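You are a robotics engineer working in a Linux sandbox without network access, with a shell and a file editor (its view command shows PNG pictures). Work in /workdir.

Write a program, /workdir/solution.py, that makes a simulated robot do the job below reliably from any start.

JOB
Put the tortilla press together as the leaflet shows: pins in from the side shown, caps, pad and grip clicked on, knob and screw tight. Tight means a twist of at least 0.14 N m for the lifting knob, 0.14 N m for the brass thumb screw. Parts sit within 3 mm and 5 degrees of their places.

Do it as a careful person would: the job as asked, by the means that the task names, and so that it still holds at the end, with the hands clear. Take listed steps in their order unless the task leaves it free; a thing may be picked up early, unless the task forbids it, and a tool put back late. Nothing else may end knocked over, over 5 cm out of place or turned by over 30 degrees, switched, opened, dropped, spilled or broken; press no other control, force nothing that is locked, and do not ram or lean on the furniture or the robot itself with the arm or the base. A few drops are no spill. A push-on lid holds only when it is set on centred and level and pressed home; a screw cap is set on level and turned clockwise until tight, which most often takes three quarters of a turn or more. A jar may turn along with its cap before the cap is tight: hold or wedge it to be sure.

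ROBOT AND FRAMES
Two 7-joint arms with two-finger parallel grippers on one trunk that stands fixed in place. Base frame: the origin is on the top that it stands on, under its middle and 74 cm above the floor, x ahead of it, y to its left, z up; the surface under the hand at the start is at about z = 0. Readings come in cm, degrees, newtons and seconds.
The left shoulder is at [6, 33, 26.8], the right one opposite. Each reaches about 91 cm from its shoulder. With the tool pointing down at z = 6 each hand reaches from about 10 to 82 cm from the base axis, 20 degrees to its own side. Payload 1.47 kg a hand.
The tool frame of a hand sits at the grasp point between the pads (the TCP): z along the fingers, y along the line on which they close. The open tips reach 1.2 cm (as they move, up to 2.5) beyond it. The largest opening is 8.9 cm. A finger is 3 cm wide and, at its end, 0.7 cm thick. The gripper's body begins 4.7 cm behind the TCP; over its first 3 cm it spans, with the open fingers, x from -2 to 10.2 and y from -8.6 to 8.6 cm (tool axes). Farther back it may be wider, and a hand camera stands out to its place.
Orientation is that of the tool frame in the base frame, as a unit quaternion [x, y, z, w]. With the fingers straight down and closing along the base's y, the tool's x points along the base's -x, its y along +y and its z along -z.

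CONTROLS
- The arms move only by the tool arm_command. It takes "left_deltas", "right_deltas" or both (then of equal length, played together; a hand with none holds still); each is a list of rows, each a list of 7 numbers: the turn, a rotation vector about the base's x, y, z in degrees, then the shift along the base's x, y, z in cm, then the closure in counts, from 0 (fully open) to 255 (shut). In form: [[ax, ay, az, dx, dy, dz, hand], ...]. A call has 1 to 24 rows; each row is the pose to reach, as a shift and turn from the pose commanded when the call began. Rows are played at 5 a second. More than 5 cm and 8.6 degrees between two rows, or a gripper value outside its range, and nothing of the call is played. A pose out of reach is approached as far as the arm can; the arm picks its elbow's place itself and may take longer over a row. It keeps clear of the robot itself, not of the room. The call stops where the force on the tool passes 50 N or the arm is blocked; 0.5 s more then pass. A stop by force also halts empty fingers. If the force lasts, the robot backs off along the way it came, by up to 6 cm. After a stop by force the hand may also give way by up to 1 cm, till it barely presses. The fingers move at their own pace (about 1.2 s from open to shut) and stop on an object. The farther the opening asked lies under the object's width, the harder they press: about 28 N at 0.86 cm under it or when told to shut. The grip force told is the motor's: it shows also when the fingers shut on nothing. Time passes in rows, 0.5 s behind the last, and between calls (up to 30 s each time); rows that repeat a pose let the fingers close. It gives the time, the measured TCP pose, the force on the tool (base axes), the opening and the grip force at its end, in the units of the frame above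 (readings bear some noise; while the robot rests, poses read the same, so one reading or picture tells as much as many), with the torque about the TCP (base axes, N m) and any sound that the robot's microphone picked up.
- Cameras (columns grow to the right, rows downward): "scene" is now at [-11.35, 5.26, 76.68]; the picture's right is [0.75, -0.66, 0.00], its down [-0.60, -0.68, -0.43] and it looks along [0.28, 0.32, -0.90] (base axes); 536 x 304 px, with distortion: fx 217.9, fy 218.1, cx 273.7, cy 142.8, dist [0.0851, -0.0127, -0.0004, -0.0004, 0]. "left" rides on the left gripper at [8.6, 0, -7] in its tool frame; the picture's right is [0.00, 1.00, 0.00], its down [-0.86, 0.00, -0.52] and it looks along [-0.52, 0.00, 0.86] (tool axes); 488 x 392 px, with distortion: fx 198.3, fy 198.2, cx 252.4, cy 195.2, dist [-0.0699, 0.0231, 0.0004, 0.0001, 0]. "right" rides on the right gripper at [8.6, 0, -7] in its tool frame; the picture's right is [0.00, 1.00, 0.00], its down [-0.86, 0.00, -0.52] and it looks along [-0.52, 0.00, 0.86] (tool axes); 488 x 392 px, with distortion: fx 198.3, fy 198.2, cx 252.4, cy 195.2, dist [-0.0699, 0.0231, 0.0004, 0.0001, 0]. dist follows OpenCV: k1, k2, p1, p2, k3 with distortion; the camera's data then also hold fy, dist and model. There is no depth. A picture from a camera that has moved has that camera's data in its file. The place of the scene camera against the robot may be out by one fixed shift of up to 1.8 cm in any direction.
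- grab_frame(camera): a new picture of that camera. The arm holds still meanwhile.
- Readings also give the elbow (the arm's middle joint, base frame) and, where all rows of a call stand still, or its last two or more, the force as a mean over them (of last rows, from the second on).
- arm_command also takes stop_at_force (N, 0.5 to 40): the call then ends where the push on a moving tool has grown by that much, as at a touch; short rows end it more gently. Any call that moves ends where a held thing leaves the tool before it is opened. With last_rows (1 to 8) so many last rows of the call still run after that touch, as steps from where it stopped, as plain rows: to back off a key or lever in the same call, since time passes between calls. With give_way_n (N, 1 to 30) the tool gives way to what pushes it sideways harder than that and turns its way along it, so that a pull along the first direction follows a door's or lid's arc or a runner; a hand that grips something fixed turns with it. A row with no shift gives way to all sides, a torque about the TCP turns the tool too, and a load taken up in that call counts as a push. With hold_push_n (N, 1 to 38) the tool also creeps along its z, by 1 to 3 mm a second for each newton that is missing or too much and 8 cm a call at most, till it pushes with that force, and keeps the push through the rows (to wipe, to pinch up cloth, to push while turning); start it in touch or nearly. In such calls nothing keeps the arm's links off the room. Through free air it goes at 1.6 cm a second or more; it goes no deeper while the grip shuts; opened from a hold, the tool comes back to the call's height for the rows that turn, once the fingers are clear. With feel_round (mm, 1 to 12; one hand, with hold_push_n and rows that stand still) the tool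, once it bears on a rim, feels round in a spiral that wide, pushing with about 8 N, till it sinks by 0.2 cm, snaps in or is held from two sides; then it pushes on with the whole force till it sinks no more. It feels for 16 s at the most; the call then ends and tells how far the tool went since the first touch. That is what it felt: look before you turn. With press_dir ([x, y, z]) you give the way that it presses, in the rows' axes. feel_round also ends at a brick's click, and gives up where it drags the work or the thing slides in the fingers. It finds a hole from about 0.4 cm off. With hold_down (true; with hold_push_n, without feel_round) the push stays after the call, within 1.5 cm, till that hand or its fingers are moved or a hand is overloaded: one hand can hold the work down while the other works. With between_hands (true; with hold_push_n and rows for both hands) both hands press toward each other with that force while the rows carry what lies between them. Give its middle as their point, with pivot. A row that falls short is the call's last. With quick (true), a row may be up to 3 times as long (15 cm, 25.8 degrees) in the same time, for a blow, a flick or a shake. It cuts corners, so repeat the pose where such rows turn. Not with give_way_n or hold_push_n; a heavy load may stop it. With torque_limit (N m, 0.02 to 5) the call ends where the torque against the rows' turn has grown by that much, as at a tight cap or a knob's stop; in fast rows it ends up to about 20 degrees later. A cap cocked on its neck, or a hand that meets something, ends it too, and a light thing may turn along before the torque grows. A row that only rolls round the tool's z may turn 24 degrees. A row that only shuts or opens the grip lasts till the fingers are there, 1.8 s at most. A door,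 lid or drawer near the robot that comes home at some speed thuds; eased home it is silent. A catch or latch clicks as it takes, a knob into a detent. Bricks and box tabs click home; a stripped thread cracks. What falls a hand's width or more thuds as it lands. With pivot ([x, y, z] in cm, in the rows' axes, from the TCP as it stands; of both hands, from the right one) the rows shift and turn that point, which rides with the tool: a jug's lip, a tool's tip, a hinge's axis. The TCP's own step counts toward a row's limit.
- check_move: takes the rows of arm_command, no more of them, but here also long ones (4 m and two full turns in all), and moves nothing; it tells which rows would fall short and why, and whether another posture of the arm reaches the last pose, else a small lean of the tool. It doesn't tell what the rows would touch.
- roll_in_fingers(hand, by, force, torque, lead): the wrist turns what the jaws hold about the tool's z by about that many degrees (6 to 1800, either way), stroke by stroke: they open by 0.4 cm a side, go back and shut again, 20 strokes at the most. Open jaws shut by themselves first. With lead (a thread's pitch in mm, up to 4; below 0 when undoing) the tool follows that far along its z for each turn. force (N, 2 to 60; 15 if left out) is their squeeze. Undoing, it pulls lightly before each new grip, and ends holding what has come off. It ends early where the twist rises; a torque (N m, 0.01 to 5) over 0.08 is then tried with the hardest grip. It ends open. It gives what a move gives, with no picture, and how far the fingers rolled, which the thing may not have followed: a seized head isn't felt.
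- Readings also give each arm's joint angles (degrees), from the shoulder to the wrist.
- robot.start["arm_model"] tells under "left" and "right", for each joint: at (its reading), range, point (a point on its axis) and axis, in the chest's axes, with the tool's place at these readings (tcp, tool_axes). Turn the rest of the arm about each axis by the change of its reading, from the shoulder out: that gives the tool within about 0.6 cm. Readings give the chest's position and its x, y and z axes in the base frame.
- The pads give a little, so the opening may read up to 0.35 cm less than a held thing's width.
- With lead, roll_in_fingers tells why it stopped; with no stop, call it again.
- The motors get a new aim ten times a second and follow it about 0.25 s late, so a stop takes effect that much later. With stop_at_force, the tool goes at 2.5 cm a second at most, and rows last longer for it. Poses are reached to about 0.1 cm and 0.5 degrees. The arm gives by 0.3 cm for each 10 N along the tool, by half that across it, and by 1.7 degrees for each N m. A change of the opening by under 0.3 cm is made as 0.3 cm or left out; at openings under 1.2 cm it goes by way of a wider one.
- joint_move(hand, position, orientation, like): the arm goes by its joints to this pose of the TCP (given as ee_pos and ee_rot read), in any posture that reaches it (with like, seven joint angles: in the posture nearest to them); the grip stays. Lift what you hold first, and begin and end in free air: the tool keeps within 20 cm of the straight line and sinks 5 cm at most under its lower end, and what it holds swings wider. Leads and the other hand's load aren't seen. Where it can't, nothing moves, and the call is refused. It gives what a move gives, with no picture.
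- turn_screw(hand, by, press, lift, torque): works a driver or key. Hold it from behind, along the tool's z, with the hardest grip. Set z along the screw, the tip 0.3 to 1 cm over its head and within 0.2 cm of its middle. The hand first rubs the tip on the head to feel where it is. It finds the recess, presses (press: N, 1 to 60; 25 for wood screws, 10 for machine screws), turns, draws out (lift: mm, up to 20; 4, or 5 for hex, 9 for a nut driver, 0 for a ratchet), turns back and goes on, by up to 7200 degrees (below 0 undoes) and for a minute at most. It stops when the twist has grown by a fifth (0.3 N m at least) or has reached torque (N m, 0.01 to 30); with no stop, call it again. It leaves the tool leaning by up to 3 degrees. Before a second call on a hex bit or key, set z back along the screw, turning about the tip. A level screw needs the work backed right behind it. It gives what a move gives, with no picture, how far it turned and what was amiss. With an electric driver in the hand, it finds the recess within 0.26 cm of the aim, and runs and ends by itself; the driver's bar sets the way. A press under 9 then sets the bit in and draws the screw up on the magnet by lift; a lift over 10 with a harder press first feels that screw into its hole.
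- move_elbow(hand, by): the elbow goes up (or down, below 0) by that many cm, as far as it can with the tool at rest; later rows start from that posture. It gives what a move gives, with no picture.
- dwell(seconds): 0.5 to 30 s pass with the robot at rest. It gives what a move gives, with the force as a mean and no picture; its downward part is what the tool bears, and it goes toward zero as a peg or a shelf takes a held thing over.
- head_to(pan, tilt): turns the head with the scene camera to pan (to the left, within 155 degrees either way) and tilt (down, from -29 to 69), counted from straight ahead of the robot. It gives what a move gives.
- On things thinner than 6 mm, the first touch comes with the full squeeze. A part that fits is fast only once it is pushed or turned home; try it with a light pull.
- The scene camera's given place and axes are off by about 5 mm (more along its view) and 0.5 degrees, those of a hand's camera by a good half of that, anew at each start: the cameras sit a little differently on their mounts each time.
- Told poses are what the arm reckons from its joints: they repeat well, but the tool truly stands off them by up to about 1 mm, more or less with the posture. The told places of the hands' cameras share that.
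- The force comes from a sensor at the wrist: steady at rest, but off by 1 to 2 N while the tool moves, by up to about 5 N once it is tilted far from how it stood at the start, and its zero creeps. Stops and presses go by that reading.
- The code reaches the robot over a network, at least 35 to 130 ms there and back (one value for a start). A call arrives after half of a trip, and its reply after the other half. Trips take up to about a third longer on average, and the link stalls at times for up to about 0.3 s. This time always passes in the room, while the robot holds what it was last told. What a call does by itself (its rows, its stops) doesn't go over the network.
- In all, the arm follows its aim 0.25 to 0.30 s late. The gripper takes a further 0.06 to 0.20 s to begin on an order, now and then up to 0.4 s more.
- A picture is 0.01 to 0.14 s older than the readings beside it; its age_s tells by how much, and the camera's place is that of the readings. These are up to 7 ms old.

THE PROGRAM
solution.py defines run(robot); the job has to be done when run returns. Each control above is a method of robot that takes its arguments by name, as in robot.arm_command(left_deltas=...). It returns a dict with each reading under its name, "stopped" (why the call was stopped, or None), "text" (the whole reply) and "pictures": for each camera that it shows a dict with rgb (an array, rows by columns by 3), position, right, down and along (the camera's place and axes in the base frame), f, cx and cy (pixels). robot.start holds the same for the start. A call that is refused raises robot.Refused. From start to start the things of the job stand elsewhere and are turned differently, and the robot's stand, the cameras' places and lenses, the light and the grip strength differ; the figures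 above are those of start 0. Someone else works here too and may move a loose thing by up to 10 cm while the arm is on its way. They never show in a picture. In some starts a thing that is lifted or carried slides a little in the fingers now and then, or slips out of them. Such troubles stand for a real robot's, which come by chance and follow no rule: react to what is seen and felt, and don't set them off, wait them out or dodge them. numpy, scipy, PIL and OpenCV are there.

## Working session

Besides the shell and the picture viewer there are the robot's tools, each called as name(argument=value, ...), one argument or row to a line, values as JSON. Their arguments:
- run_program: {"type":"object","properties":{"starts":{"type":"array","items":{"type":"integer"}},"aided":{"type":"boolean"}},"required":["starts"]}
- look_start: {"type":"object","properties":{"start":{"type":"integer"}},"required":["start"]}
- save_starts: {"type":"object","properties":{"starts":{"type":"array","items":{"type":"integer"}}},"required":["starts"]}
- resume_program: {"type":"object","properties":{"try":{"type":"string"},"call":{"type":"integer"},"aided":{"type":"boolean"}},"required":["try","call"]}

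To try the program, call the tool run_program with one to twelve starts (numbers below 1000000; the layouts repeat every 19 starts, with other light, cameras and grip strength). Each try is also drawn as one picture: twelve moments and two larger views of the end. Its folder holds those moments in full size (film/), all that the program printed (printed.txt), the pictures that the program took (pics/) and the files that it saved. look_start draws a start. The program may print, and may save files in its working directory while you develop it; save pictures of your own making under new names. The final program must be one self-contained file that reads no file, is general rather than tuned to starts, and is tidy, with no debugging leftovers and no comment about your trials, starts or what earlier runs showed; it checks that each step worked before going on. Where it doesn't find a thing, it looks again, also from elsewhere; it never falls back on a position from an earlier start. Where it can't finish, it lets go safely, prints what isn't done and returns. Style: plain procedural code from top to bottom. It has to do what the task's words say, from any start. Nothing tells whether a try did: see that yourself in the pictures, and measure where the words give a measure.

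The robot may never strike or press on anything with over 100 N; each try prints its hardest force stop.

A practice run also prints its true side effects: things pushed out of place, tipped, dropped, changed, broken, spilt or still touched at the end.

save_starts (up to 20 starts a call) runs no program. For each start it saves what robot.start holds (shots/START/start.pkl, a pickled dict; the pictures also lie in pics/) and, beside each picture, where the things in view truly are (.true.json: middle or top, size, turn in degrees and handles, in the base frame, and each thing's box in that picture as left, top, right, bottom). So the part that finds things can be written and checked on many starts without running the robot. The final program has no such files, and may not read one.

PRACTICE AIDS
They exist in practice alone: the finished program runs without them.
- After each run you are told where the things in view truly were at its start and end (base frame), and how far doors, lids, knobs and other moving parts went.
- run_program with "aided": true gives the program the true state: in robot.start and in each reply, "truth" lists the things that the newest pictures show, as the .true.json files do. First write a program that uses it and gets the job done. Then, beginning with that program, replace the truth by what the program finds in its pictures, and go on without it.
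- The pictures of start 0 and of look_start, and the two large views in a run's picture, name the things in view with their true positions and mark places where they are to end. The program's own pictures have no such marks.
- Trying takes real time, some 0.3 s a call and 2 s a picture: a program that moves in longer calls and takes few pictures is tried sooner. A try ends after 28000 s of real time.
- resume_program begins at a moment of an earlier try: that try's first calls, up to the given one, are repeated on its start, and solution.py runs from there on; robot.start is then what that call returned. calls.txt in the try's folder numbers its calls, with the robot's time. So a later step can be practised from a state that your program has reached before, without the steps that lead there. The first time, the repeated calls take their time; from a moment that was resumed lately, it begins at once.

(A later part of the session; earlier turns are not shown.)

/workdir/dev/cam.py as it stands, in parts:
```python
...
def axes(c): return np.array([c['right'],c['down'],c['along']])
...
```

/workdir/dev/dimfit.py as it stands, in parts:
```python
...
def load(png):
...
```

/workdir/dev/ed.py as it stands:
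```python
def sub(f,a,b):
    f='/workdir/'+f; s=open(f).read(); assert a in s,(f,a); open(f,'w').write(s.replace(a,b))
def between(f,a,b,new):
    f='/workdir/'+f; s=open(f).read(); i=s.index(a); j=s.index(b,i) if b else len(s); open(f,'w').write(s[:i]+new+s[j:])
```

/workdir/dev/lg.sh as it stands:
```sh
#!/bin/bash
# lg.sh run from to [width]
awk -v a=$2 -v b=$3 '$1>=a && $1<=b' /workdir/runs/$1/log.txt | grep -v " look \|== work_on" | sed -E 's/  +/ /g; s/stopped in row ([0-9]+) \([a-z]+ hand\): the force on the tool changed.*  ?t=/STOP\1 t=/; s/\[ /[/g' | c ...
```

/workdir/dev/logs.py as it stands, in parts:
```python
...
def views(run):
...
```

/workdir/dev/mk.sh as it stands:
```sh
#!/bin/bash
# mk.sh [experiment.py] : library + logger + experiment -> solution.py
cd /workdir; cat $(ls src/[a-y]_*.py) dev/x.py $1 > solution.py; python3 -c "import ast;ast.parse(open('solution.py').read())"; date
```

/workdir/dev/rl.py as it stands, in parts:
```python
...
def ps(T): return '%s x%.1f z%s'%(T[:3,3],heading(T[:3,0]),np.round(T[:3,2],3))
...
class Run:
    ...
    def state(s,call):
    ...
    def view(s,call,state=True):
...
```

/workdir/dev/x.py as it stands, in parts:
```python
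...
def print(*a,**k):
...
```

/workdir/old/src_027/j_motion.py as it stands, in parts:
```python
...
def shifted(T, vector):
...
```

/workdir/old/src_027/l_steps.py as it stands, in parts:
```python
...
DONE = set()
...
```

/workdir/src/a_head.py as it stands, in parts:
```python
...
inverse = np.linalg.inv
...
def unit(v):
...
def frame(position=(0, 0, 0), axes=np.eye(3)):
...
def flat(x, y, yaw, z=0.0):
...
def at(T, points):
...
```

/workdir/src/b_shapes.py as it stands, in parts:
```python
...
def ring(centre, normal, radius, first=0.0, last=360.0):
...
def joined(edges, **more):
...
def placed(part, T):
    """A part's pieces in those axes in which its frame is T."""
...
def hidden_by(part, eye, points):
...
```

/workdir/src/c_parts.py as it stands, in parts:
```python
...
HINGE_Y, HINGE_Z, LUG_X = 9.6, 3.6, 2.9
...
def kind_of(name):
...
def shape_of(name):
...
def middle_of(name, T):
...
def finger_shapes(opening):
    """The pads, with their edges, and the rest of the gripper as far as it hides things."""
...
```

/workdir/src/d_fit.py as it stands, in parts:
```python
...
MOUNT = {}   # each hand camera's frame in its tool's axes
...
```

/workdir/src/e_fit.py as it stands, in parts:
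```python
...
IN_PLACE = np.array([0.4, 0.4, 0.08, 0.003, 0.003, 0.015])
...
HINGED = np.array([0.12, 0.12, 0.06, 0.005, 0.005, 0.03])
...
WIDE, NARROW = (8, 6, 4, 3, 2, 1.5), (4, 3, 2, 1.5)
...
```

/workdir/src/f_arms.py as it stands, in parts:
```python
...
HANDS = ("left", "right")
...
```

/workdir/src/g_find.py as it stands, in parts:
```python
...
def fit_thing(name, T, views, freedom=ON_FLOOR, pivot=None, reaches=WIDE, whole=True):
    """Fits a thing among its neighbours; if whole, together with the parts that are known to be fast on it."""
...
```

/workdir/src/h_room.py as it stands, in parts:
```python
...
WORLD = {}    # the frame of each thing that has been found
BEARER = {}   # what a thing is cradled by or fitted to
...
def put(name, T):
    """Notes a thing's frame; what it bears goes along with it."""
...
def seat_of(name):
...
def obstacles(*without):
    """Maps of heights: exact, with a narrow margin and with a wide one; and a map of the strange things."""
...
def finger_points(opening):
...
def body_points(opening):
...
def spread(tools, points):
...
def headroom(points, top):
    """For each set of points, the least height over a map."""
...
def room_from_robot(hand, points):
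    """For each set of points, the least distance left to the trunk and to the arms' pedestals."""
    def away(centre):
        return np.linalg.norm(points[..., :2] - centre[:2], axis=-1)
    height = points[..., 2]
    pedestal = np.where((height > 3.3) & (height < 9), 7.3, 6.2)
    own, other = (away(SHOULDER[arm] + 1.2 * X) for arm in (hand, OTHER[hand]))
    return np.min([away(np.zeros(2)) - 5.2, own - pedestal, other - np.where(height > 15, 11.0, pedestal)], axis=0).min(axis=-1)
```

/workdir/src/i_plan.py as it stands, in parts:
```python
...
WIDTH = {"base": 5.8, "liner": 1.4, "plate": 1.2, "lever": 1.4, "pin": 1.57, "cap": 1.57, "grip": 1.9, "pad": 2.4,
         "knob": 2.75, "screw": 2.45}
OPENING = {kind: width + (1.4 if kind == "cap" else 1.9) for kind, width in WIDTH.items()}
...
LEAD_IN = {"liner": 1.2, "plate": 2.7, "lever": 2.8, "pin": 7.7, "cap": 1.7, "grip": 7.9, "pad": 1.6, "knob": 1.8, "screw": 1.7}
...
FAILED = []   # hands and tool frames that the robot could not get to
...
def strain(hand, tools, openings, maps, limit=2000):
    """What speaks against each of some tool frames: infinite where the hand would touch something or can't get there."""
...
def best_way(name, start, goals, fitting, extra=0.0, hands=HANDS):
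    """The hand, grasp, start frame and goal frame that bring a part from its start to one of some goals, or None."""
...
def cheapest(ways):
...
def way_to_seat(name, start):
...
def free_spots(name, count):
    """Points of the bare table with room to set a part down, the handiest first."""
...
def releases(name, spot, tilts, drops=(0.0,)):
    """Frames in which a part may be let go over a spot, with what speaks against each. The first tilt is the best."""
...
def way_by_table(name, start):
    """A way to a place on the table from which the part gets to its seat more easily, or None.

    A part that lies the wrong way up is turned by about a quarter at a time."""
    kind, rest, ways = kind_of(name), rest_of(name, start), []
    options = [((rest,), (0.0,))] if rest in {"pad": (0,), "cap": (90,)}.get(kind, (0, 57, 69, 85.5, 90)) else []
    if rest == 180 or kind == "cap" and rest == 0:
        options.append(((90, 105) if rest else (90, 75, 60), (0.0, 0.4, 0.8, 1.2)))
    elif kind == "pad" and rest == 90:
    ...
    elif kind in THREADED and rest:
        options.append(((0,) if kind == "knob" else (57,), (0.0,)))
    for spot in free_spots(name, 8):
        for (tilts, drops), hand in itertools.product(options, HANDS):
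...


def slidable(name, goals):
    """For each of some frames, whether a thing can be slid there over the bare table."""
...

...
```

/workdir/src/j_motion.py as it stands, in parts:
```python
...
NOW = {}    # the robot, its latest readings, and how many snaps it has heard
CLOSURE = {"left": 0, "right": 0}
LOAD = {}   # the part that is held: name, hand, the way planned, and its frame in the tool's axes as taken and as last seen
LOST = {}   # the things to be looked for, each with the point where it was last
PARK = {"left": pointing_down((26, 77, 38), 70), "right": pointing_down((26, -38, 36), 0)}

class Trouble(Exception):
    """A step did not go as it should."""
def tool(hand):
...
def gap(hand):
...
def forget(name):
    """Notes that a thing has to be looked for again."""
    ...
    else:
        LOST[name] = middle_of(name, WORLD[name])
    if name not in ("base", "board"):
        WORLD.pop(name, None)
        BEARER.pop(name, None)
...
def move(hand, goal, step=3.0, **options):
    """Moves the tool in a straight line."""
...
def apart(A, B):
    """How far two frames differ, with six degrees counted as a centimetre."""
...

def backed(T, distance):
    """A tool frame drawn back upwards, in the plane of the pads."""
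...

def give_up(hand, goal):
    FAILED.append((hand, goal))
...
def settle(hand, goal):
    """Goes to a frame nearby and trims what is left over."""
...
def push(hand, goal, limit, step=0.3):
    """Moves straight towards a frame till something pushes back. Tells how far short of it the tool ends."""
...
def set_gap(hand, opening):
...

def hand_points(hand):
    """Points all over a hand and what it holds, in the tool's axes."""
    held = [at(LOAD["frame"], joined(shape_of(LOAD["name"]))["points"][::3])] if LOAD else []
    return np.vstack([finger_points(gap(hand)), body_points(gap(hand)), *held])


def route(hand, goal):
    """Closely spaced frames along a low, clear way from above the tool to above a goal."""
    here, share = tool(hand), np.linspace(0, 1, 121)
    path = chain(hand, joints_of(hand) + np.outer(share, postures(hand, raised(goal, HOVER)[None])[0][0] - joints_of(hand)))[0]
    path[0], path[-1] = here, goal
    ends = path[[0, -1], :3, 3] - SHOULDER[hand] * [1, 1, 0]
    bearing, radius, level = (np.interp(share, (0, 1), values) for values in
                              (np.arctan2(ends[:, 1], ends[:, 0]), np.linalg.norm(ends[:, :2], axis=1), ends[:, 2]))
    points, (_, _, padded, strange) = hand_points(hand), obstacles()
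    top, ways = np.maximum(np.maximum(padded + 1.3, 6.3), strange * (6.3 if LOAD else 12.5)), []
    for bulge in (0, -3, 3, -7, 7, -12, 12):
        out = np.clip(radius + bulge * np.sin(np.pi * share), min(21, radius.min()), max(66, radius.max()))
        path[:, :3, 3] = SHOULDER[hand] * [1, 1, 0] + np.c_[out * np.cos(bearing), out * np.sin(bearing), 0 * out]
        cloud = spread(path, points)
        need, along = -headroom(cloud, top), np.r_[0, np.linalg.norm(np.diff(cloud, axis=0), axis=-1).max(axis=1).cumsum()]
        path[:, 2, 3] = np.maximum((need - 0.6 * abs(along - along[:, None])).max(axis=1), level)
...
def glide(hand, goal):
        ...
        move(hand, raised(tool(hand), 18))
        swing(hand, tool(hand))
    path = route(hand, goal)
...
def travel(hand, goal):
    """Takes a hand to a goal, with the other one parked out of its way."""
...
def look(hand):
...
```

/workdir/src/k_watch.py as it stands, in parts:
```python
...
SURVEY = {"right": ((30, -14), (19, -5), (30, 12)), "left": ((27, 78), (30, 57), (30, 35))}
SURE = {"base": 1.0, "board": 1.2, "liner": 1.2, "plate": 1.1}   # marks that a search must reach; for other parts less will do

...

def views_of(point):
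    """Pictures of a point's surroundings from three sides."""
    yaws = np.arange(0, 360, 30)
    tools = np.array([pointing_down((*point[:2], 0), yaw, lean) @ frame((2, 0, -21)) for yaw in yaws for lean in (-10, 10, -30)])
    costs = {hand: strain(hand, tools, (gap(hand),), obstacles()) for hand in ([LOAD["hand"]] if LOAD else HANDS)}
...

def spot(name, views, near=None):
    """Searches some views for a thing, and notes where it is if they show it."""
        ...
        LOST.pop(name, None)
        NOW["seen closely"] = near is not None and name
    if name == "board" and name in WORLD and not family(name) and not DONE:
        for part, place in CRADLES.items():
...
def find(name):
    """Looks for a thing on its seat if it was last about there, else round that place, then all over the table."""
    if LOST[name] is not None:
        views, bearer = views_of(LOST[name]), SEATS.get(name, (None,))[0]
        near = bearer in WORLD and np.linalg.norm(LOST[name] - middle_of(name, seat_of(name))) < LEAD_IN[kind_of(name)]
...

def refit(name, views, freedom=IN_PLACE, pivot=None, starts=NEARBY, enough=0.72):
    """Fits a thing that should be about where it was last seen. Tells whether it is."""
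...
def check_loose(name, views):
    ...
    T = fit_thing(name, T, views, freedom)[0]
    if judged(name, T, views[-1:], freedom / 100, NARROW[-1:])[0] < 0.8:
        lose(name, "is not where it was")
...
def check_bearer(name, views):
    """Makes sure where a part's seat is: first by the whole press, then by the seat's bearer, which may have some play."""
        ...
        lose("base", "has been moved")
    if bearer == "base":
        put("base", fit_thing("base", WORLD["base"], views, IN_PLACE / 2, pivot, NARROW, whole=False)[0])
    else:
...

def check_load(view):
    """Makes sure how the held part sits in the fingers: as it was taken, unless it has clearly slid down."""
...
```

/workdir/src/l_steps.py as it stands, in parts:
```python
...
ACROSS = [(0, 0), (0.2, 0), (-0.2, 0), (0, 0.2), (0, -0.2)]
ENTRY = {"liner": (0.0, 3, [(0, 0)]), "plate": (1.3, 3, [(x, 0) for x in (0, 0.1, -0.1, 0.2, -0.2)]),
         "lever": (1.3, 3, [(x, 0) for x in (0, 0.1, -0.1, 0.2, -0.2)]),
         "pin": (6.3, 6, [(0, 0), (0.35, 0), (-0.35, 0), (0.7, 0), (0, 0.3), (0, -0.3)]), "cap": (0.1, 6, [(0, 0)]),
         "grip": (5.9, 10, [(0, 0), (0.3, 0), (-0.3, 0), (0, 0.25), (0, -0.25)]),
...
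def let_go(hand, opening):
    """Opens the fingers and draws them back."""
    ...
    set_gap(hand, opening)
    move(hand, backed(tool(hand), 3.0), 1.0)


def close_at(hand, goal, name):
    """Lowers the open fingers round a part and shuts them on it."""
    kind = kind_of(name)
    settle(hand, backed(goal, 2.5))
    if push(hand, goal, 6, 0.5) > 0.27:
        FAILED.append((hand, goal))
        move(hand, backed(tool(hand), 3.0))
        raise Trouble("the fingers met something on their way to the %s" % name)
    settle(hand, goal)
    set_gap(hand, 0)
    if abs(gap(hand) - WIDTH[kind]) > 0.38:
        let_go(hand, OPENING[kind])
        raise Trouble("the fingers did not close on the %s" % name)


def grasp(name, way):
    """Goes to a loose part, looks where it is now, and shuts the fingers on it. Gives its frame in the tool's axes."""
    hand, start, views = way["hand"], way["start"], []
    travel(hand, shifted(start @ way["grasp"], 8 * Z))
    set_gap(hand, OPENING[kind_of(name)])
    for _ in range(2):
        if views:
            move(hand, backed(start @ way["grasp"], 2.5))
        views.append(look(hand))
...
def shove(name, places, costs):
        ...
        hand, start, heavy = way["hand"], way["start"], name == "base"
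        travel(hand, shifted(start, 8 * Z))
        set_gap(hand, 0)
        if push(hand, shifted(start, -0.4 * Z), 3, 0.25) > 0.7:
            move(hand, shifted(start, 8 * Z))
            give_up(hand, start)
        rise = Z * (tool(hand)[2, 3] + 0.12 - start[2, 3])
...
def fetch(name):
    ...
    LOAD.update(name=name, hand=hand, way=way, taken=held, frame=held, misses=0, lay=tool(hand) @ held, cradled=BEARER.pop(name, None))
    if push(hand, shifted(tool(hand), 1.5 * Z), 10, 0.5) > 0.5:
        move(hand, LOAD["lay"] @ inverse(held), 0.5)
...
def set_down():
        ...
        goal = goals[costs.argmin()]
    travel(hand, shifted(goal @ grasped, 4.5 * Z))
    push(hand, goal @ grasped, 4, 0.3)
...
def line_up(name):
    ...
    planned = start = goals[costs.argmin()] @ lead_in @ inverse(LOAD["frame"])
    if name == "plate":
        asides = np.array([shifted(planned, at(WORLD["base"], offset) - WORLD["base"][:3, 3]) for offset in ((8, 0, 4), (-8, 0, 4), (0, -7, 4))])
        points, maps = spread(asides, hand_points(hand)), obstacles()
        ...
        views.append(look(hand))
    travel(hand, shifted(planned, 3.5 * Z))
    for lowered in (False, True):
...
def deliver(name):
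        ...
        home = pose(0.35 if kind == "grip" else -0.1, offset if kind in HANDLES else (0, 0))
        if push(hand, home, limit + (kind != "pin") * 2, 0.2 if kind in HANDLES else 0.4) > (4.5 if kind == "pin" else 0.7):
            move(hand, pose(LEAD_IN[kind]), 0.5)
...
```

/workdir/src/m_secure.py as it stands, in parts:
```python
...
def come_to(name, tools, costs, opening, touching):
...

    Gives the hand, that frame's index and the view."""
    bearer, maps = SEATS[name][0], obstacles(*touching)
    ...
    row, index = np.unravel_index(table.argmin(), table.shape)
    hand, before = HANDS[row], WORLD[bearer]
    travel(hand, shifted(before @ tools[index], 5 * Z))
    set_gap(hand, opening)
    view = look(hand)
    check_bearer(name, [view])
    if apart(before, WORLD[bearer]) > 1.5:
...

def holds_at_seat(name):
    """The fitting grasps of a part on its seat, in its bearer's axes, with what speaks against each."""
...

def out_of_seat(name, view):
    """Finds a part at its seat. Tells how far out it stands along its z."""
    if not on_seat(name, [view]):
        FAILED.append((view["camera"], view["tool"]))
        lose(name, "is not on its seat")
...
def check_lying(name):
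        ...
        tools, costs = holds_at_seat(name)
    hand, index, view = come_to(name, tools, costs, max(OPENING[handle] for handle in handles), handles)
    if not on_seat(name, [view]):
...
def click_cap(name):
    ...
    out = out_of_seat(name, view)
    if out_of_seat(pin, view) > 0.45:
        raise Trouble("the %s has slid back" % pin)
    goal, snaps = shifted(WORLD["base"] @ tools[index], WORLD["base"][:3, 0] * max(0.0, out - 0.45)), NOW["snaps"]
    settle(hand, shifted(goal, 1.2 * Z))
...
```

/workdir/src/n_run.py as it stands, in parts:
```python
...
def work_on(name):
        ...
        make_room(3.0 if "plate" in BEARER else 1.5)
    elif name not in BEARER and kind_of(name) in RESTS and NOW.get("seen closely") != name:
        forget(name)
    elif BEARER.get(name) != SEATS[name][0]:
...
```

```bash
cd /workdir && cat > /tmp/edit1.py <<'EOF'
exec(open('/workdir/dev/ed.py').read())
# 3: keep clear of the pedestals on the way up and down
between('src/j_motion.py','def backed(','def give_up(','''def hand_points(hand):
    """Points all over a hand and what it holds, in the tool's axes."""
    held = [at(LOAD["frame"], joined(shape_of(LOAD["name"]))["points"][::3])] if LOAD else []
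    return np.vstack([finger_points(gap(hand)), body_points(gap(hand)), *held])


def lifted(hand, T, vector):
    """A tool frame moved upwards, and aside in the plane of the pads if the robot's pedestals are in its way up."""
    across, shifts = unit(np.cross(T[:3, 1], Z)), np.arange(-4, 4.1, 0.5)
    tools = np.array([shifted(T, vector * [1, 1, 0] + across * shift + Z * rise) for shift in shifts for rise in (1.5, 4, 7)])
    room = room_from_robot(hand, spread(tools, hand_points(hand))).reshape(len(shifts), -1).min(axis=1)
    return shifted(T, vector + across * shifts[(np.minimum(room, 0.7) - 0.3 * abs(shifts)).argmax()])


def backed(hand, T, distance):
    """A tool frame drawn back upwards, in the plane of the pads."""
    up = unit(Z - T[:3, 1] * T[2, 1])
    return lifted(hand, T, unit(2 * up - T[:3, 2]) * distance)


''')
between('src/j_motion.py','''def hand_points(hand):
    """Points all over a hand and what it holds, in the tool's axes."""
    held = [at(LOAD["frame"], joined(shape_of(LOAD["name"]))["points"][::3])] if LOAD else []
    return np.vstack([finger_points(gap(hand)), body_points(gap(hand)), *held])


def route''','def route(hand, goal)','')
import re
s=open('/workdir/src/l_steps.py').read()
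s=s.replace('backed(tool(hand)','backed(hand, tool(hand)').replace('backed(goal,','backed(hand, goal,').replace('backed(start @','backed(hand, start @')
open('/workdir/src/l_steps.py','w').write(s)
sub('src/l_steps.py','''    travel(hand, shifted(start @ way["grasp"], 8 * Z))
''','''    travel(hand, lifted(hand, start @ way["grasp"], 8 * Z))
''')
sub('src/l_steps.py','''        travel(hand, shifted(start, 8 * Z))
        set_gap(hand, 0)
        if push(hand, shifted(start, -0.4 * Z), 3, 0.25) > 0.7:
            move(hand, shifted(start, 8 * Z))
''','''        travel(hand, lifted(hand, start, 8 * Z))
        set_gap(hand, 0)
        if push(hand, lifted(hand, start, 1.5 * Z), 3, 0.25) > 0.7 or push(hand, shifted(start, -0.4 * Z), 3, 0.25) > 0.7:
            move(hand, backed(hand, tool(hand), 4.0), 1.0)
''')
sub('src/l_steps.py','''    if push(hand, shifted(tool(hand), 1.5 * Z), 10, 0.5) > 0.5:''','''    if push(hand, lifted(hand, tool(hand), 1.5 * Z), 10, 0.5) > 0.5:''')
# 4
between('src/i_plan.py','    for spot in free_spots(name, 8):','def slidable(','''    for spot, (tilts, drops), hand in itertools.product(free_spots(name, 8), options, HANDS):
        if sum(way["hand"] == hand for way in ways) < 3:
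            goals, extra = releases(name, spot, tilts, drops)
            way = best_way(name, start, goals, False, extra, (hand,))
            onward = way and (way_to_seat(name, way["goal"]) if len(drops) == 1 else {"cost": 6.0})
            ways += [{**way, "cost": way["cost"] + onward["cost"] + 3}] if onward else []
    return cheapest(ways)


''')
# 5
sub('src/k_watch.py','''def views_of(point):
    """Pictures of a point's surroundings from three sides."""''','''def views_of(point, distance):
    """Pictures of a point's surroundings from three sides."""''')
sub('src/k_watch.py','frame((2, 0, -21))','frame((2, 0, -distance))')
sub('src/k_watch.py','views_of(LOST[name]),','views_of(LOST[name], 21),')
sub('src/k_watch.py','''        NOW["seen closely"] = near is not None and name
''','')
sub('src/k_watch.py','def refit(name','''def inspect(name):
    """Looks at a loose round part from close by, to tell how it lies."""
    point = middle_of(name, WORLD[name])
    forget(name)
    spot(name, views_of(point, 12), point)
    if name in LOST:
        find(name)
    if np.linalg.norm(middle_of(name, WORLD[name]) - point) < 3:
        INSPECTED.add(name)


def refit(name''')
sub('src/j_motion.py','''PARK = {''','''INSPECTED = set()   # the loose parts that have been seen from close by
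PARK = {''')
sub('src/j_motion.py','''        LOST[name] = middle_of(name, WORLD[name])
''','''        LOST[name] = middle_of(name, WORLD[name])
    INSPECTED.discard(name)
''')
sub('src/n_run.py','''NOW.get("seen closely") != name:
        forget(name)''','''name not in INSPECTED:
        inspect(name)''')
# 6
between('src/l_steps.py','def close_at(','def grasp(','''def close_at(hand, goal, name):
    """Lowers the open fingers round a part and shuts them on it."""
    kind = kind_of(name)
    settle(hand, backed(hand, goal, 2.5))
    if push(hand, goal, 6, 0.5) <= 0.27:
        settle(hand, goal)
        set_gap(hand, 0)
    if abs(gap(hand) - WIDTH[kind]) > 0.38:
        why = "did not close on" if CLOSURE[hand] == 255 else "met something on their way to"
        FAILED.append((hand, goal))
        let_go(hand, OPENING[kind])
        if name not in BEARER:
            forget(name)
        raise Trouble("the fingers %s the %s" % (why, name))


''')
sub('src/m_secure.py','''    if out_of_seat(pin, view) > 0.45:
''','''    if out_of_seat(pin, view) > 0.45:
        FAILED.append((hand, view["tool"]))
''')
# 7 8 9
sub('src/k_watch.py','NARROW[-1:])[0] < 0.8:','NARROW[-1:])[0] < 0.6:')
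sub('src/k_watch.py','"plate": 1.1}','"plate": 1.1, "lever": 1.05}')
sub('src/l_steps.py','''"plate": (1.3, 3, [(x, 0) for x in (0, 0.1, -0.1, 0.2, -0.2)]),
         "lever": (1.3, 3, [(x, 0) for x in (0, 0.1, -0.1, 0.2, -0.2)]),
''','''"plate": (1.3, 3, ALONG_HINGE), "lever": (1.3, 3, ALONG_HINGE),
''')
sub('src/l_steps.py','''ENTRY = {''','''ALONG_HINGE = [(x, 0) for x in (0, 0.12, -0.12, 0.25, -0.25, 0.4, -0.4)]
ENTRY = {''')
EOF
python3 /tmp/edit1.py && grep -n "backed(\|lifted(" src/*.py; grep -h "slipped\|left the tool" runs/0[23]*/printed.txt | sed -E 's/^\[[0-9 ]+\] //' | sort | uniq -c; ls -d runs/02[6-9]* runs/03* | wc -l
```

```text
src/j_motion.py:93:def lifted(hand, T, vector):
src/j_motion.py:101:def backed(hand, T, distance):
src/j_motion.py:104:    return lifted(hand, T, unit(2 * up - T[:3, 2]) * distance)
src/l_steps.py:18:    move(hand, backed(hand, tool(hand), 3.0), 1.0)
src/l_steps.py:24:    settle(hand, backed(hand, goal, 2.5))
src/l_steps.py:40:    travel(hand, lifted(hand, start @ way["grasp"], 8 * Z))
src/l_steps.py:44:            move(hand, backed(hand, start @ way["grasp"], 2.5))
src/l_steps.py:64:        travel(hand, lifted(hand, start, 8 * Z))
src/l_steps.py:66:        if push(hand, lifted(hand, start, 1.5 * Z), 3, 0.25) > 0.7 or push(hand, shifted(start, -0.4 * Z), 3, 0.25) > 0.7:
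src/l_steps.py:67:            move(hand, backed(hand, tool(hand), 4.0), 1.0)
src/l_steps.py:75:        move(hand, backed(hand, tool(hand), 4.0), 1.0)
src/l_steps.py:111:    if push(hand, lifted(hand, tool(hand), 1.5 * Z), 10, 0.5) > 0.5:
      1 back cap: the back cap has slipped out of the fingers
      1 front cap: the front cap has slipped out of the fingers
      1 grip: the grip has slipped out of the fingers
      1 liner: the liner has slipped out of the fingers
      1 plate: the plate has slipped out of the fingers
43
```

```bash
cd /workdir && dev/lg.sh 036_start29 440 482 200; grep -A3 "push left.*lim 5" runs/036_start*/log.txt | grep "lim 5" | awk '{print $1, $6}' | sed 's/runs.036_//; s/.log.txt:[0-9]*//' | tr '\n' ';'
```

```text
 440 1020.0 travelled left [31.3 30.1 15.22] x-9.6 z[0. -0. -1.] q[4. -40. 2. 164. 2. 56. -5.]
 441 1020.0 load share 0.91 n5 moved [-0. -0. -0.] turned [0. -0. 0.1] ERR [-0.03 0.01 -0.25] yaw 0.3 TAKEN ERR [-0.03 0.01 -0.25] yaw 0.4 s0 0.89
 441 1020.0 refit base True share 0.73 col 0.93 [33.87 29.7 0. ] x-99.9 z[0. 0. 1.] ERR [-0.03 0.3 0.24] yaw -1.9
 442 1022.8 push left 0.08 lim 6 at [31.26 30.16 11.63]
 443 1022.8 refit base True share 0.71 col 0.90 [33.87 29.71 0. ] x-99.9 z[0. 0. 1.] ERR [-0.03 0.31 0.24] yaw -1.9 cpu 2.2
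 447 1028.3 . arm_c l [31.26, 30.14, 10.62] F [0.1 0.6 -0.9] gap 1.4 STOP10 t=1030.9
 448 1030.9 . arm_c l [31.24, 30.15, 10.56] F [0.1 0.2 -1. ] gap 1.4 STOP3 t=1032.2
 448 1032.2 push left 0.35 lim 3 at [31.24 30.15 10.56]
 452 1035.7 . arm_c l [31.29, 30.05, 10.58] F [0.3 0.2 -0.2] gap 1.4 STOP11 t=1038.5
 453 1038.5 . arm_c l [31.29, 30.05, 10.57] F [0.4 0.2 -0.3] gap 1.4 STOP3 t=1039.7
 453 1039.7 push left 0.36 lim 3 at [31.29 30.05 10.57]
 456 1042.2 . arm_c l [31.28, 30.27, 10.57] F [0.2 0.2 -1.3] gap 1.4 STOP11 t=1044.9
 457 1044.9 . arm_c l [31.32, 30.27, 10.58] F [-0.1 0. -1.2] gap 1.4 STOP2 t=1046.0
 457 1046.0 push left 0.37 lim 3 at [31.32 30.27 10.58]
 460 1048.5 . arm_c l [31.22, 29.96, 10.53] F [0.3 0. -1.1] gap 1.4 STOP10 t=1051.1
 461 1051.1 . arm_c l [31.22, 29.96, 10.5] F [0. 0.3 0. ] gap 1.4 STOP3 t=1052.3
 461 1052.3 push left 0.29 lim 3 at [31.22 29.96 10.5 ]
 462 1052.3 . arm_c l [31.25, 30.01, 10.23] F [0. 0.1 -1. ] gap 1.4 STOP5 t=1053.9
 463 1053.9 . arm_c l [31.2, 29.97, 10.19] F [0.4 0.4 -0.8] gap 1.4 STOP4 t=1055.3
 463 1055.3 push left 1.38 lim 5 at [31.2 29.97 10.19]
 464 1056.9 PRINT lever: the lever stops short of its seat
 464 1056.9 deliver lever
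 466 1059.0 travelled left [31.25 30.19 15.21] x-9.8 z[-0. 0. -1.] q[4. -40. 2. 164. 2. 56. -5.]
 467 1059.0 load share 0.88 n5 moved [0.1 -0. 0. ] turned [0. -0. 0.1] ERR [0.2 -0.11 -0.07] yaw 0.1 TAKEN ERR [0.1 -0.1 -0.06] yaw 0.2 s0 0.81
 467 1059.0 refit base True share 0.72 col 0.89 [33.86 29.7 0. ] x-99.9 z[0. 0. 1.] ERR [-0.04 0.3 0.24] yaw -1.9
 468 1061.9 push left 0.07 lim 6 at [31.24 30.17 11.69]
 469 1061.9 refit base True share 0.72 col 0.89 [33.85 29.69 0. ] x-99.9 z[0. 0. 1.] ERR [-0.05 0.29 0.24] yaw -1.9
 471 1066.5 push left 0.08 lim 3 at [31.13 30.22 10.25]
 472 1066.5 . arm_c l [31.25, 30.15, 9.49] F [-0.2 0.5 0.8] gap 1.4 STOP7 t=1068.6
 473 1068.6 . arm_c l [31.24, 30.19, 9.49] F [-0.7 0.6 0.8] gap 1.4 STOP3 t=1069.8
 473 1069.8 push left 0.69 lim 5 at [31.24 30.19 9.49]
 475 1072.5 let go
 478 1083.3 travelled right [31.29 30.1 13.89] x170.1 z[0. -0. -1.] q[68. 49. 0. 60. -0. 71. -102.]
 480 1084.7 refit base True share 0.70 col 0.27 [33.97 29.7 0. ] x-99.7 z[0. 0. 1.] ERR [0.07 0.3 0.24] yaw -1.7 cpu 1.2
 480 1084.7 refit lever False share 0.47 col 0.04 [24.53 31.33 3.6 ] x-99.8 z[0. 0. 1.] ERR [-0.38 0.46 0.14] yaw -132.8
 480 1084.7 PRINT lever: the lever is not seen on its seat
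 480 1084.7 find lever
start13 0.00;start13 0.12;start14 0.09;start14 0.10;start17 0.13;start19 0.06;start19 0.23;start21 0.02;start21 0.11;start24 0.11;start24 0.10;start25 0.03;start25 0.04;start26 0.12;start26 0.11;start29 0.03;start29 1.38;start29 0.69;start3 0.86;start3 0.10;start3 0.15;start30 0.10;start30 0.54;start8 0.08;start8 0.12;
```

```bash
cd /workdir && cat > /tmp/edit2.py <<'EOF'
exec(open('/workdir/dev/ed.py').read())
sub('src/l_steps.py','''    travel(hand, shifted(goal @ grasped, 4.5 * Z))''','''    travel(hand, lifted(hand, goal @ grasped, 4.5 * Z))''')
sub('src/l_steps.py','> (4.5 if kind == "pin" else 0.7):','> {"pin": 4.5, "lever": 0.6}.get(kind, 0.7):')
sub('src/k_watch.py','def spot(name','''def hinge_viewpoint(hand, T, end):
    """The tool frame near a given one that shows most of a hinge and of the base's rim past the fingers and their load."""
    shifts = np.array(list(itertools.product(range(-18, 19, 3), range(-18, 19, 3), (4, 8))))
    tools, maps = np.array([shifted(T, shift) for shift in shifts]), obstacles()
    lugs = [(x, end * y, z) for x in (-LUG_X, LUG_X) for y, z in ((8.4, 3.0), (HINGE_Y, 4.8), (10.8, 3.6), (11.4, 3.3))]
    spots = spread(inverse(tools), at(WORLD["base"], [*lugs, *ring((0, 0, 2.5), Z, 7.8)["points"][::30]])).reshape(-1, 3)
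    local, hiding = at(inverse(MOUNT[hand]), spots), finger_shapes(gap(hand)) + (placed(shape_of(LOAD["name"]), LOAD["frame"]) if LOAD else [])
    shown = (abs(local[:, :2]) < local[:, 2:] * [1.05, 0.85]).all(axis=1) & ~hidden_by(hiding, MOUNT[hand][:3, 3], spots)
    worth = (shown / np.linalg.norm(local, axis=1)).reshape(len(tools), -1).mean(axis=1)
    points = spread(tools, hand_points(hand))
    clear = np.minimum(headroom(points, maps[2]), room_from_robot(hand, points)) > 0.8
    costs = np.minimum(strain(hand, tools, (gap(hand),), maps), 50) + 100 * ~clear + 0.05 * np.linalg.norm(shifts, axis=1)
    return tools[(costs - 300 * worth).argmin()]


def spot(name''')
between('src/l_steps.py','''    if name == "plate":
        asides''','    travel(hand, shifted(planned, 3.5 * Z))','''    if name in ("plate", "lever"):
        travel(hand, hinge_viewpoint(hand, planned, 1 if name == "plate" else -1))
        views.append(look(hand))
''')
between('src/k_watch.py','''    if bearer == "base":
        put("base", fit_thing''','def check_load','''    steady = apart(before, WORLD["base"]) < 0.7
    if bearer == "base":
        hinge = WORLD["base"] @ frame(Y * HINGE_Y)
        starts = [hinge @ flat(0, 0, yaw) @ frame(-Y * HINGE_Y) for yaw in ((0, 1.5, -1.5) if "plate" in DONE else (0,))]
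        fits = [fit_thing("base", T, views, IN_PLACE / 2, pivot, NARROW, whole=False) for T in starts + [before] * steady]
        put("base", fits[np.argmax([share + 0.03 * (count == len(starts)) for count, (_, share) in enumerate(fits)])][0])
    else:
        if steady:
            put("base", before)
        hinge = WORLD["base"] @ frame((0, HINGE_Y if bearer == "plate" else -HINGE_Y, HINGE_Z))
        refit(bearer, views, HINGED, hinge, [flat(0, 0, yaw) for yaw in (0, 2, -2)])


''')
EOF
python3 /tmp/edit2.py
cat > dev/t_hinge.py <<'EOF'
exec(open('/workdir/dev/rl.py').read())
for r in sorted(glob.glob('/workdir/runs/036_*')):
    R=Run(os.path.basename(r))
    for name in ('plate','lever'):
        cs=[c for c,v in R.views.items() if v['state']['LOAD'] and v['state']['LOAD']['name']==name]
        if not cs: continue
        R.view(cs[0]); hand=LOAD['hand']
        planned=seat_of(name)@frame(Z*LEAD_IN[name])@inverse(LOAD['frame'])
        t=time.time(); T=hinge_viewpoint(hand,planned,1 if name=='plate' else -1)
        B=inverse(WORLD['base'])
        print(r[-8:],name,hand,'cam dir',(B@planned)[:3,0].round(1),'shift',(B@T-B@planned)[:3,3],'eye',(B@T@MOUNT[hand])[:3,3],'%.1f'%(time.time()-t))
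EOF
python3 dev/t_hinge.py
```

```text
_start13 plate left cam dir [0.  1.  0.2] shift [ 5.36 -4.03  4.  ] eye [ 5.16  6.07 21.58] 0.1
_start13 lever left cam dir [ 0. -1.  0.] shift [6.44 1.89 4.  ] eye [ 6.64 -9.67 22.97] 0.1
_start14 plate left cam dir [0. 1. 0.] shift [-3.71 -2.06  4.  ] eye [-3.74  9.23 19.25] 0.1
_start14 lever left cam dir [ 0. -1.  0.] shift [9.48 0.45 4.  ] eye [  9.51 -10.46  22.31] 0.1
_start17 plate left cam dir [0.  1.  0.2] shift [-2.79 -3.2   4.  ] eye [-2.79  6.47 21.52] 0.1
_start19 plate left cam dir [0.  1.  0.2] shift [-2.92 -3.08  4.  ] eye [-2.85  6.69 21.29] 0.1
_start19 lever left cam dir [ 0.   1.  -0.2] shift [ 0.17 -6.    4.  ] eye [ 0.23  1.45 21.32] 0.1
_start21 plate left cam dir [-0.  -1.  -0.2] shift [-13.5   -6.55   4.  ] eye [-13.54 -13.84  18.62] 0.2
_start21 lever left cam dir [ 0. -1. -0.] shift [-2.66  1.39  4.  ] eye [-2.71 -9.98 23.03] 0.1
_start24 plate left cam dir [ 0.  1. -0.] shift [ 9.   -0.02  4.  ] eye [ 8.76 11.33 19.52] 0.1
_start24 lever left cam dir [ 0. -1.  0.] shift [-12.    -0.03   4.  ] eye [-11.76 -10.93  22.63] 0.1
_start25 plate left cam dir [0.  1.  0.2] shift [-2.81 -3.18  4.  ] eye [-2.74  6.55 21.05] 0.1
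_start25 lever left cam dir [ 0.  1. -0.] shift [ 0.19 -2.99  4.  ] eye [ 0.26  2.89 22.45] 0.1
_start26 plate left cam dir [0.  1.  0.2] shift [-2.46 -3.46  4.  ] eye [-2.22  6.45 20.84] 0.1
_start26 lever left cam dir [ 0. -1. -0.] shift [-3.46  2.46  4.  ] eye [-3.7  -8.82 22.25] 0.1
_start29 plate left cam dir [0.  1.  0.2] shift [8.99 0.32 4.  ] eye [ 9.11 10.   21.45] 0.1
_start29 lever left cam dir [ 0.  1. -0.] shift [-8.87 -1.5   4.  ] eye [-8.76  4.41 23.01] 0.1
6_start3 plate left cam dir [0. 1. 0.] shift [ 6.09 -2.82  4.  ] eye [ 6.19  8.84 19.45] 0.1
6_start3 lever left cam dir [ 0.   1.  -0.2] shift [ 0.17 -6.    4.  ] eye [ 0.27  1.58 21.1 ] 0.1
_start30 plate left cam dir [ 0.   0.9 -0.3] shift [0. 0. 4.] eye [ 0.03 14.24 16.43] 0.1
_start30 lever left cam dir [ 0. -1.  0.] shift [-0.61  2.94  4.  ] eye [-0.64 -8.25 22.53] 0.1
6_start8 plate left cam dir [ 0.   1.  -0.2] shift [-2.96 -0.52  4.  ] eye [-2.9  12.76 18.49] 0.1
6_start8 lever right cam dir [ 0. -1. -0.] shift [5.91 1.03 4.  ] eye [  5.75 -10.23  23.07] 0.1
```

```bash
cd /workdir && cat > /tmp/edit3.py <<'EOF'
exec(open('/workdir/dev/ed.py').read())
between('src/m_secure.py','''    hand, before = HANDS[row], WORLD[bearer]''','def holds_at_seat','''    hand, before, views = HANDS[row], WORLD[bearer], []
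    if name in ("plate", "lever"):
        travel(hand, hinge_viewpoint(hand, before @ tools[index], -1))
        views.append(look(hand))
    travel(hand, shifted(before @ tools[index], 5 * Z))
    set_gap(hand, opening)
    views.append(look(hand))
    check_bearer(name, views)
    if apart(before, WORLD[bearer]) > 1.5:
        raise Trouble("the press has shifted")
    return hand, index, views


''')
s=open('/workdir/src/m_secure.py').read()
s=s.replace("that frame's index and the view.","that frame's index and the views.").replace('hand, index, view =','hand, index, views =')
s=s.replace('out_of_seat(name, view)','out_of_seat(name, views)').replace('out_of_seat(pin, view)','out_of_seat(pin, views)').replace('[view])','views)')
s=s.replace('view["camera"], view["tool"]','views[-1]["camera"], views[-1]["tool"]').replace('(hand, view["tool"])','(hand, tool(hand))').replace('    view = look(hand)\n','    views = [look(hand)]\n')
open('/workdir/src/m_secure.py','w').write(s)
EOF
python3 /tmp/edit3.py; grep -n "view" src/m_secure.py
cat > dev/t_17.py <<'EOF'
exec(open('/workdir/dev/rl.py').read())
def wy(w): return w and '%s cost %.1f start-tool %s goal-tool %s'%(w['hand'],w['cost'],ps(w['start']@w['grasp']),ps(w['goal']@w['grasp']))
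R=Run('036_start17'); R.state(223); FAILED.clear()
t=time.time(); w=way_by_table('pad',WORLD['pad']); print(wy(w),time.time()-t)
g=w['start']@w['grasp']; NOW['left_finger_gap']=4.3
for T in (g,backed('left',g,2.5),lifted('left',g,8*Z),lifted('left',g,1.5*Z)): print(ps(T),room_from_robot('left',spread(T[None],hand_points('left'))))
EOF
python3 dev/t_17.py
```

```text
6:    Gives the hand, that frame's index and the views."""
13:    hand, before, views = HANDS[row], WORLD[bearer], []
15:        travel(hand, hinge_viewpoint(hand, before @ tools[index], -1))
16:        views.append(look(hand))
19:    views.append(look(hand))
20:    check_bearer(name, views)
23:    return hand, index, views
33:def out_of_seat(name, views):
35:    if not on_seat(name, views):
36:        FAILED.append((views[-1]["camera"], views[-1]["tool"]))
61:    hand, index, views = come_to(name, tools, costs, max(OPENING[handle] for handle in handles), handles)
62:    if not on_seat(name, views):
78:    hand, index, views = come_to(name, tools, costs, OPENING["pin"], (name,))
79:    out = out_of_seat(name, views)
94:    hand, index, views = come_to(name, tools, np.repeat([0, 1, 1], 2), OPEN_GAP, (name, pin))
96:    out = out_of_seat(name, views)
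97:    if out_of_seat(pin, views) > 0.45:
119:    hand, index, views = come_to(name, tools, np.repeat([0, 1, 1], 12), 0.0, (name,))
120:    out_of_seat(name, views)
133:    hand, index, views = come_to(name, tools, costs, OPENING[name], (name, "lever"))
135:    close_at(hand, shifted(WORLD["lever"] @ tools[index], along * out_of_seat(name, views)), name)
147:    hand, index, views = come_to(name, tools, 0, WIDTH[name] + 1.3, (name,))
148:    out = out_of_seat(name, views)
155:    views = [look(hand)]
156:    check_bearer(name, views)
157:    if out_of_seat(name, views) > 0.3 or "twist" not in (stopped or ""):
left cost 13.2 start-tool [15.33 29.27  3.06] x-20.0 z[-0.47  0.17 -0.87] goal-tool [ 6.   61.64  3.06] x90.0 z[-0.   -0.5  -0.87] 5.474739074707031
[15.33 29.27  3.06] x-20.0 z[-0.47  0.17 -0.87] [0.55]
[16.67 28.78  5.53] x-20.0 z[-0.47  0.17 -0.87] [0.85]
[16.74 28.76 11.06] x-20.0 z[-0.47  0.17 -0.87] [2.02]
[16.74 28.76  4.56] x-20.0 z[-0.47  0.17 -0.87] [1.26]
```

```bash
cd /workdir && python3 - <<'EOF'
exec(open('/workdir/dev/ed.py').read())
sub('src/h_room.py','7.3, 6.2)','7.6, 6.5)')
EOF
python3 dev/t_17.py; dev/mk.sh; cp -r src old/src_038
```

```text
left cost 13.5 start-tool [15.33 29.27  3.06] x-20.0 z[-0.47  0.17 -0.87] goal-tool [ 6.   61.64  3.06] x90.0 z[-0.   -0.5  -0.87] 5.446565866470337
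[15.33 29.27  3.06] x-20.0 z[-0.47  0.17 -0.87] [0.25]
[16.67 28.78  5.53] x-20.0 z[-0.47  0.17 -0.87] [0.55]
[16.74 28.76 11.06] x-20.0 z[-0.47  0.17 -0.87] [1.72]
[16.74 28.76  4.56] x-20.0 z[-0.47  0.17 -0.87] [0.96]
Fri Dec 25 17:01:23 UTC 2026
```

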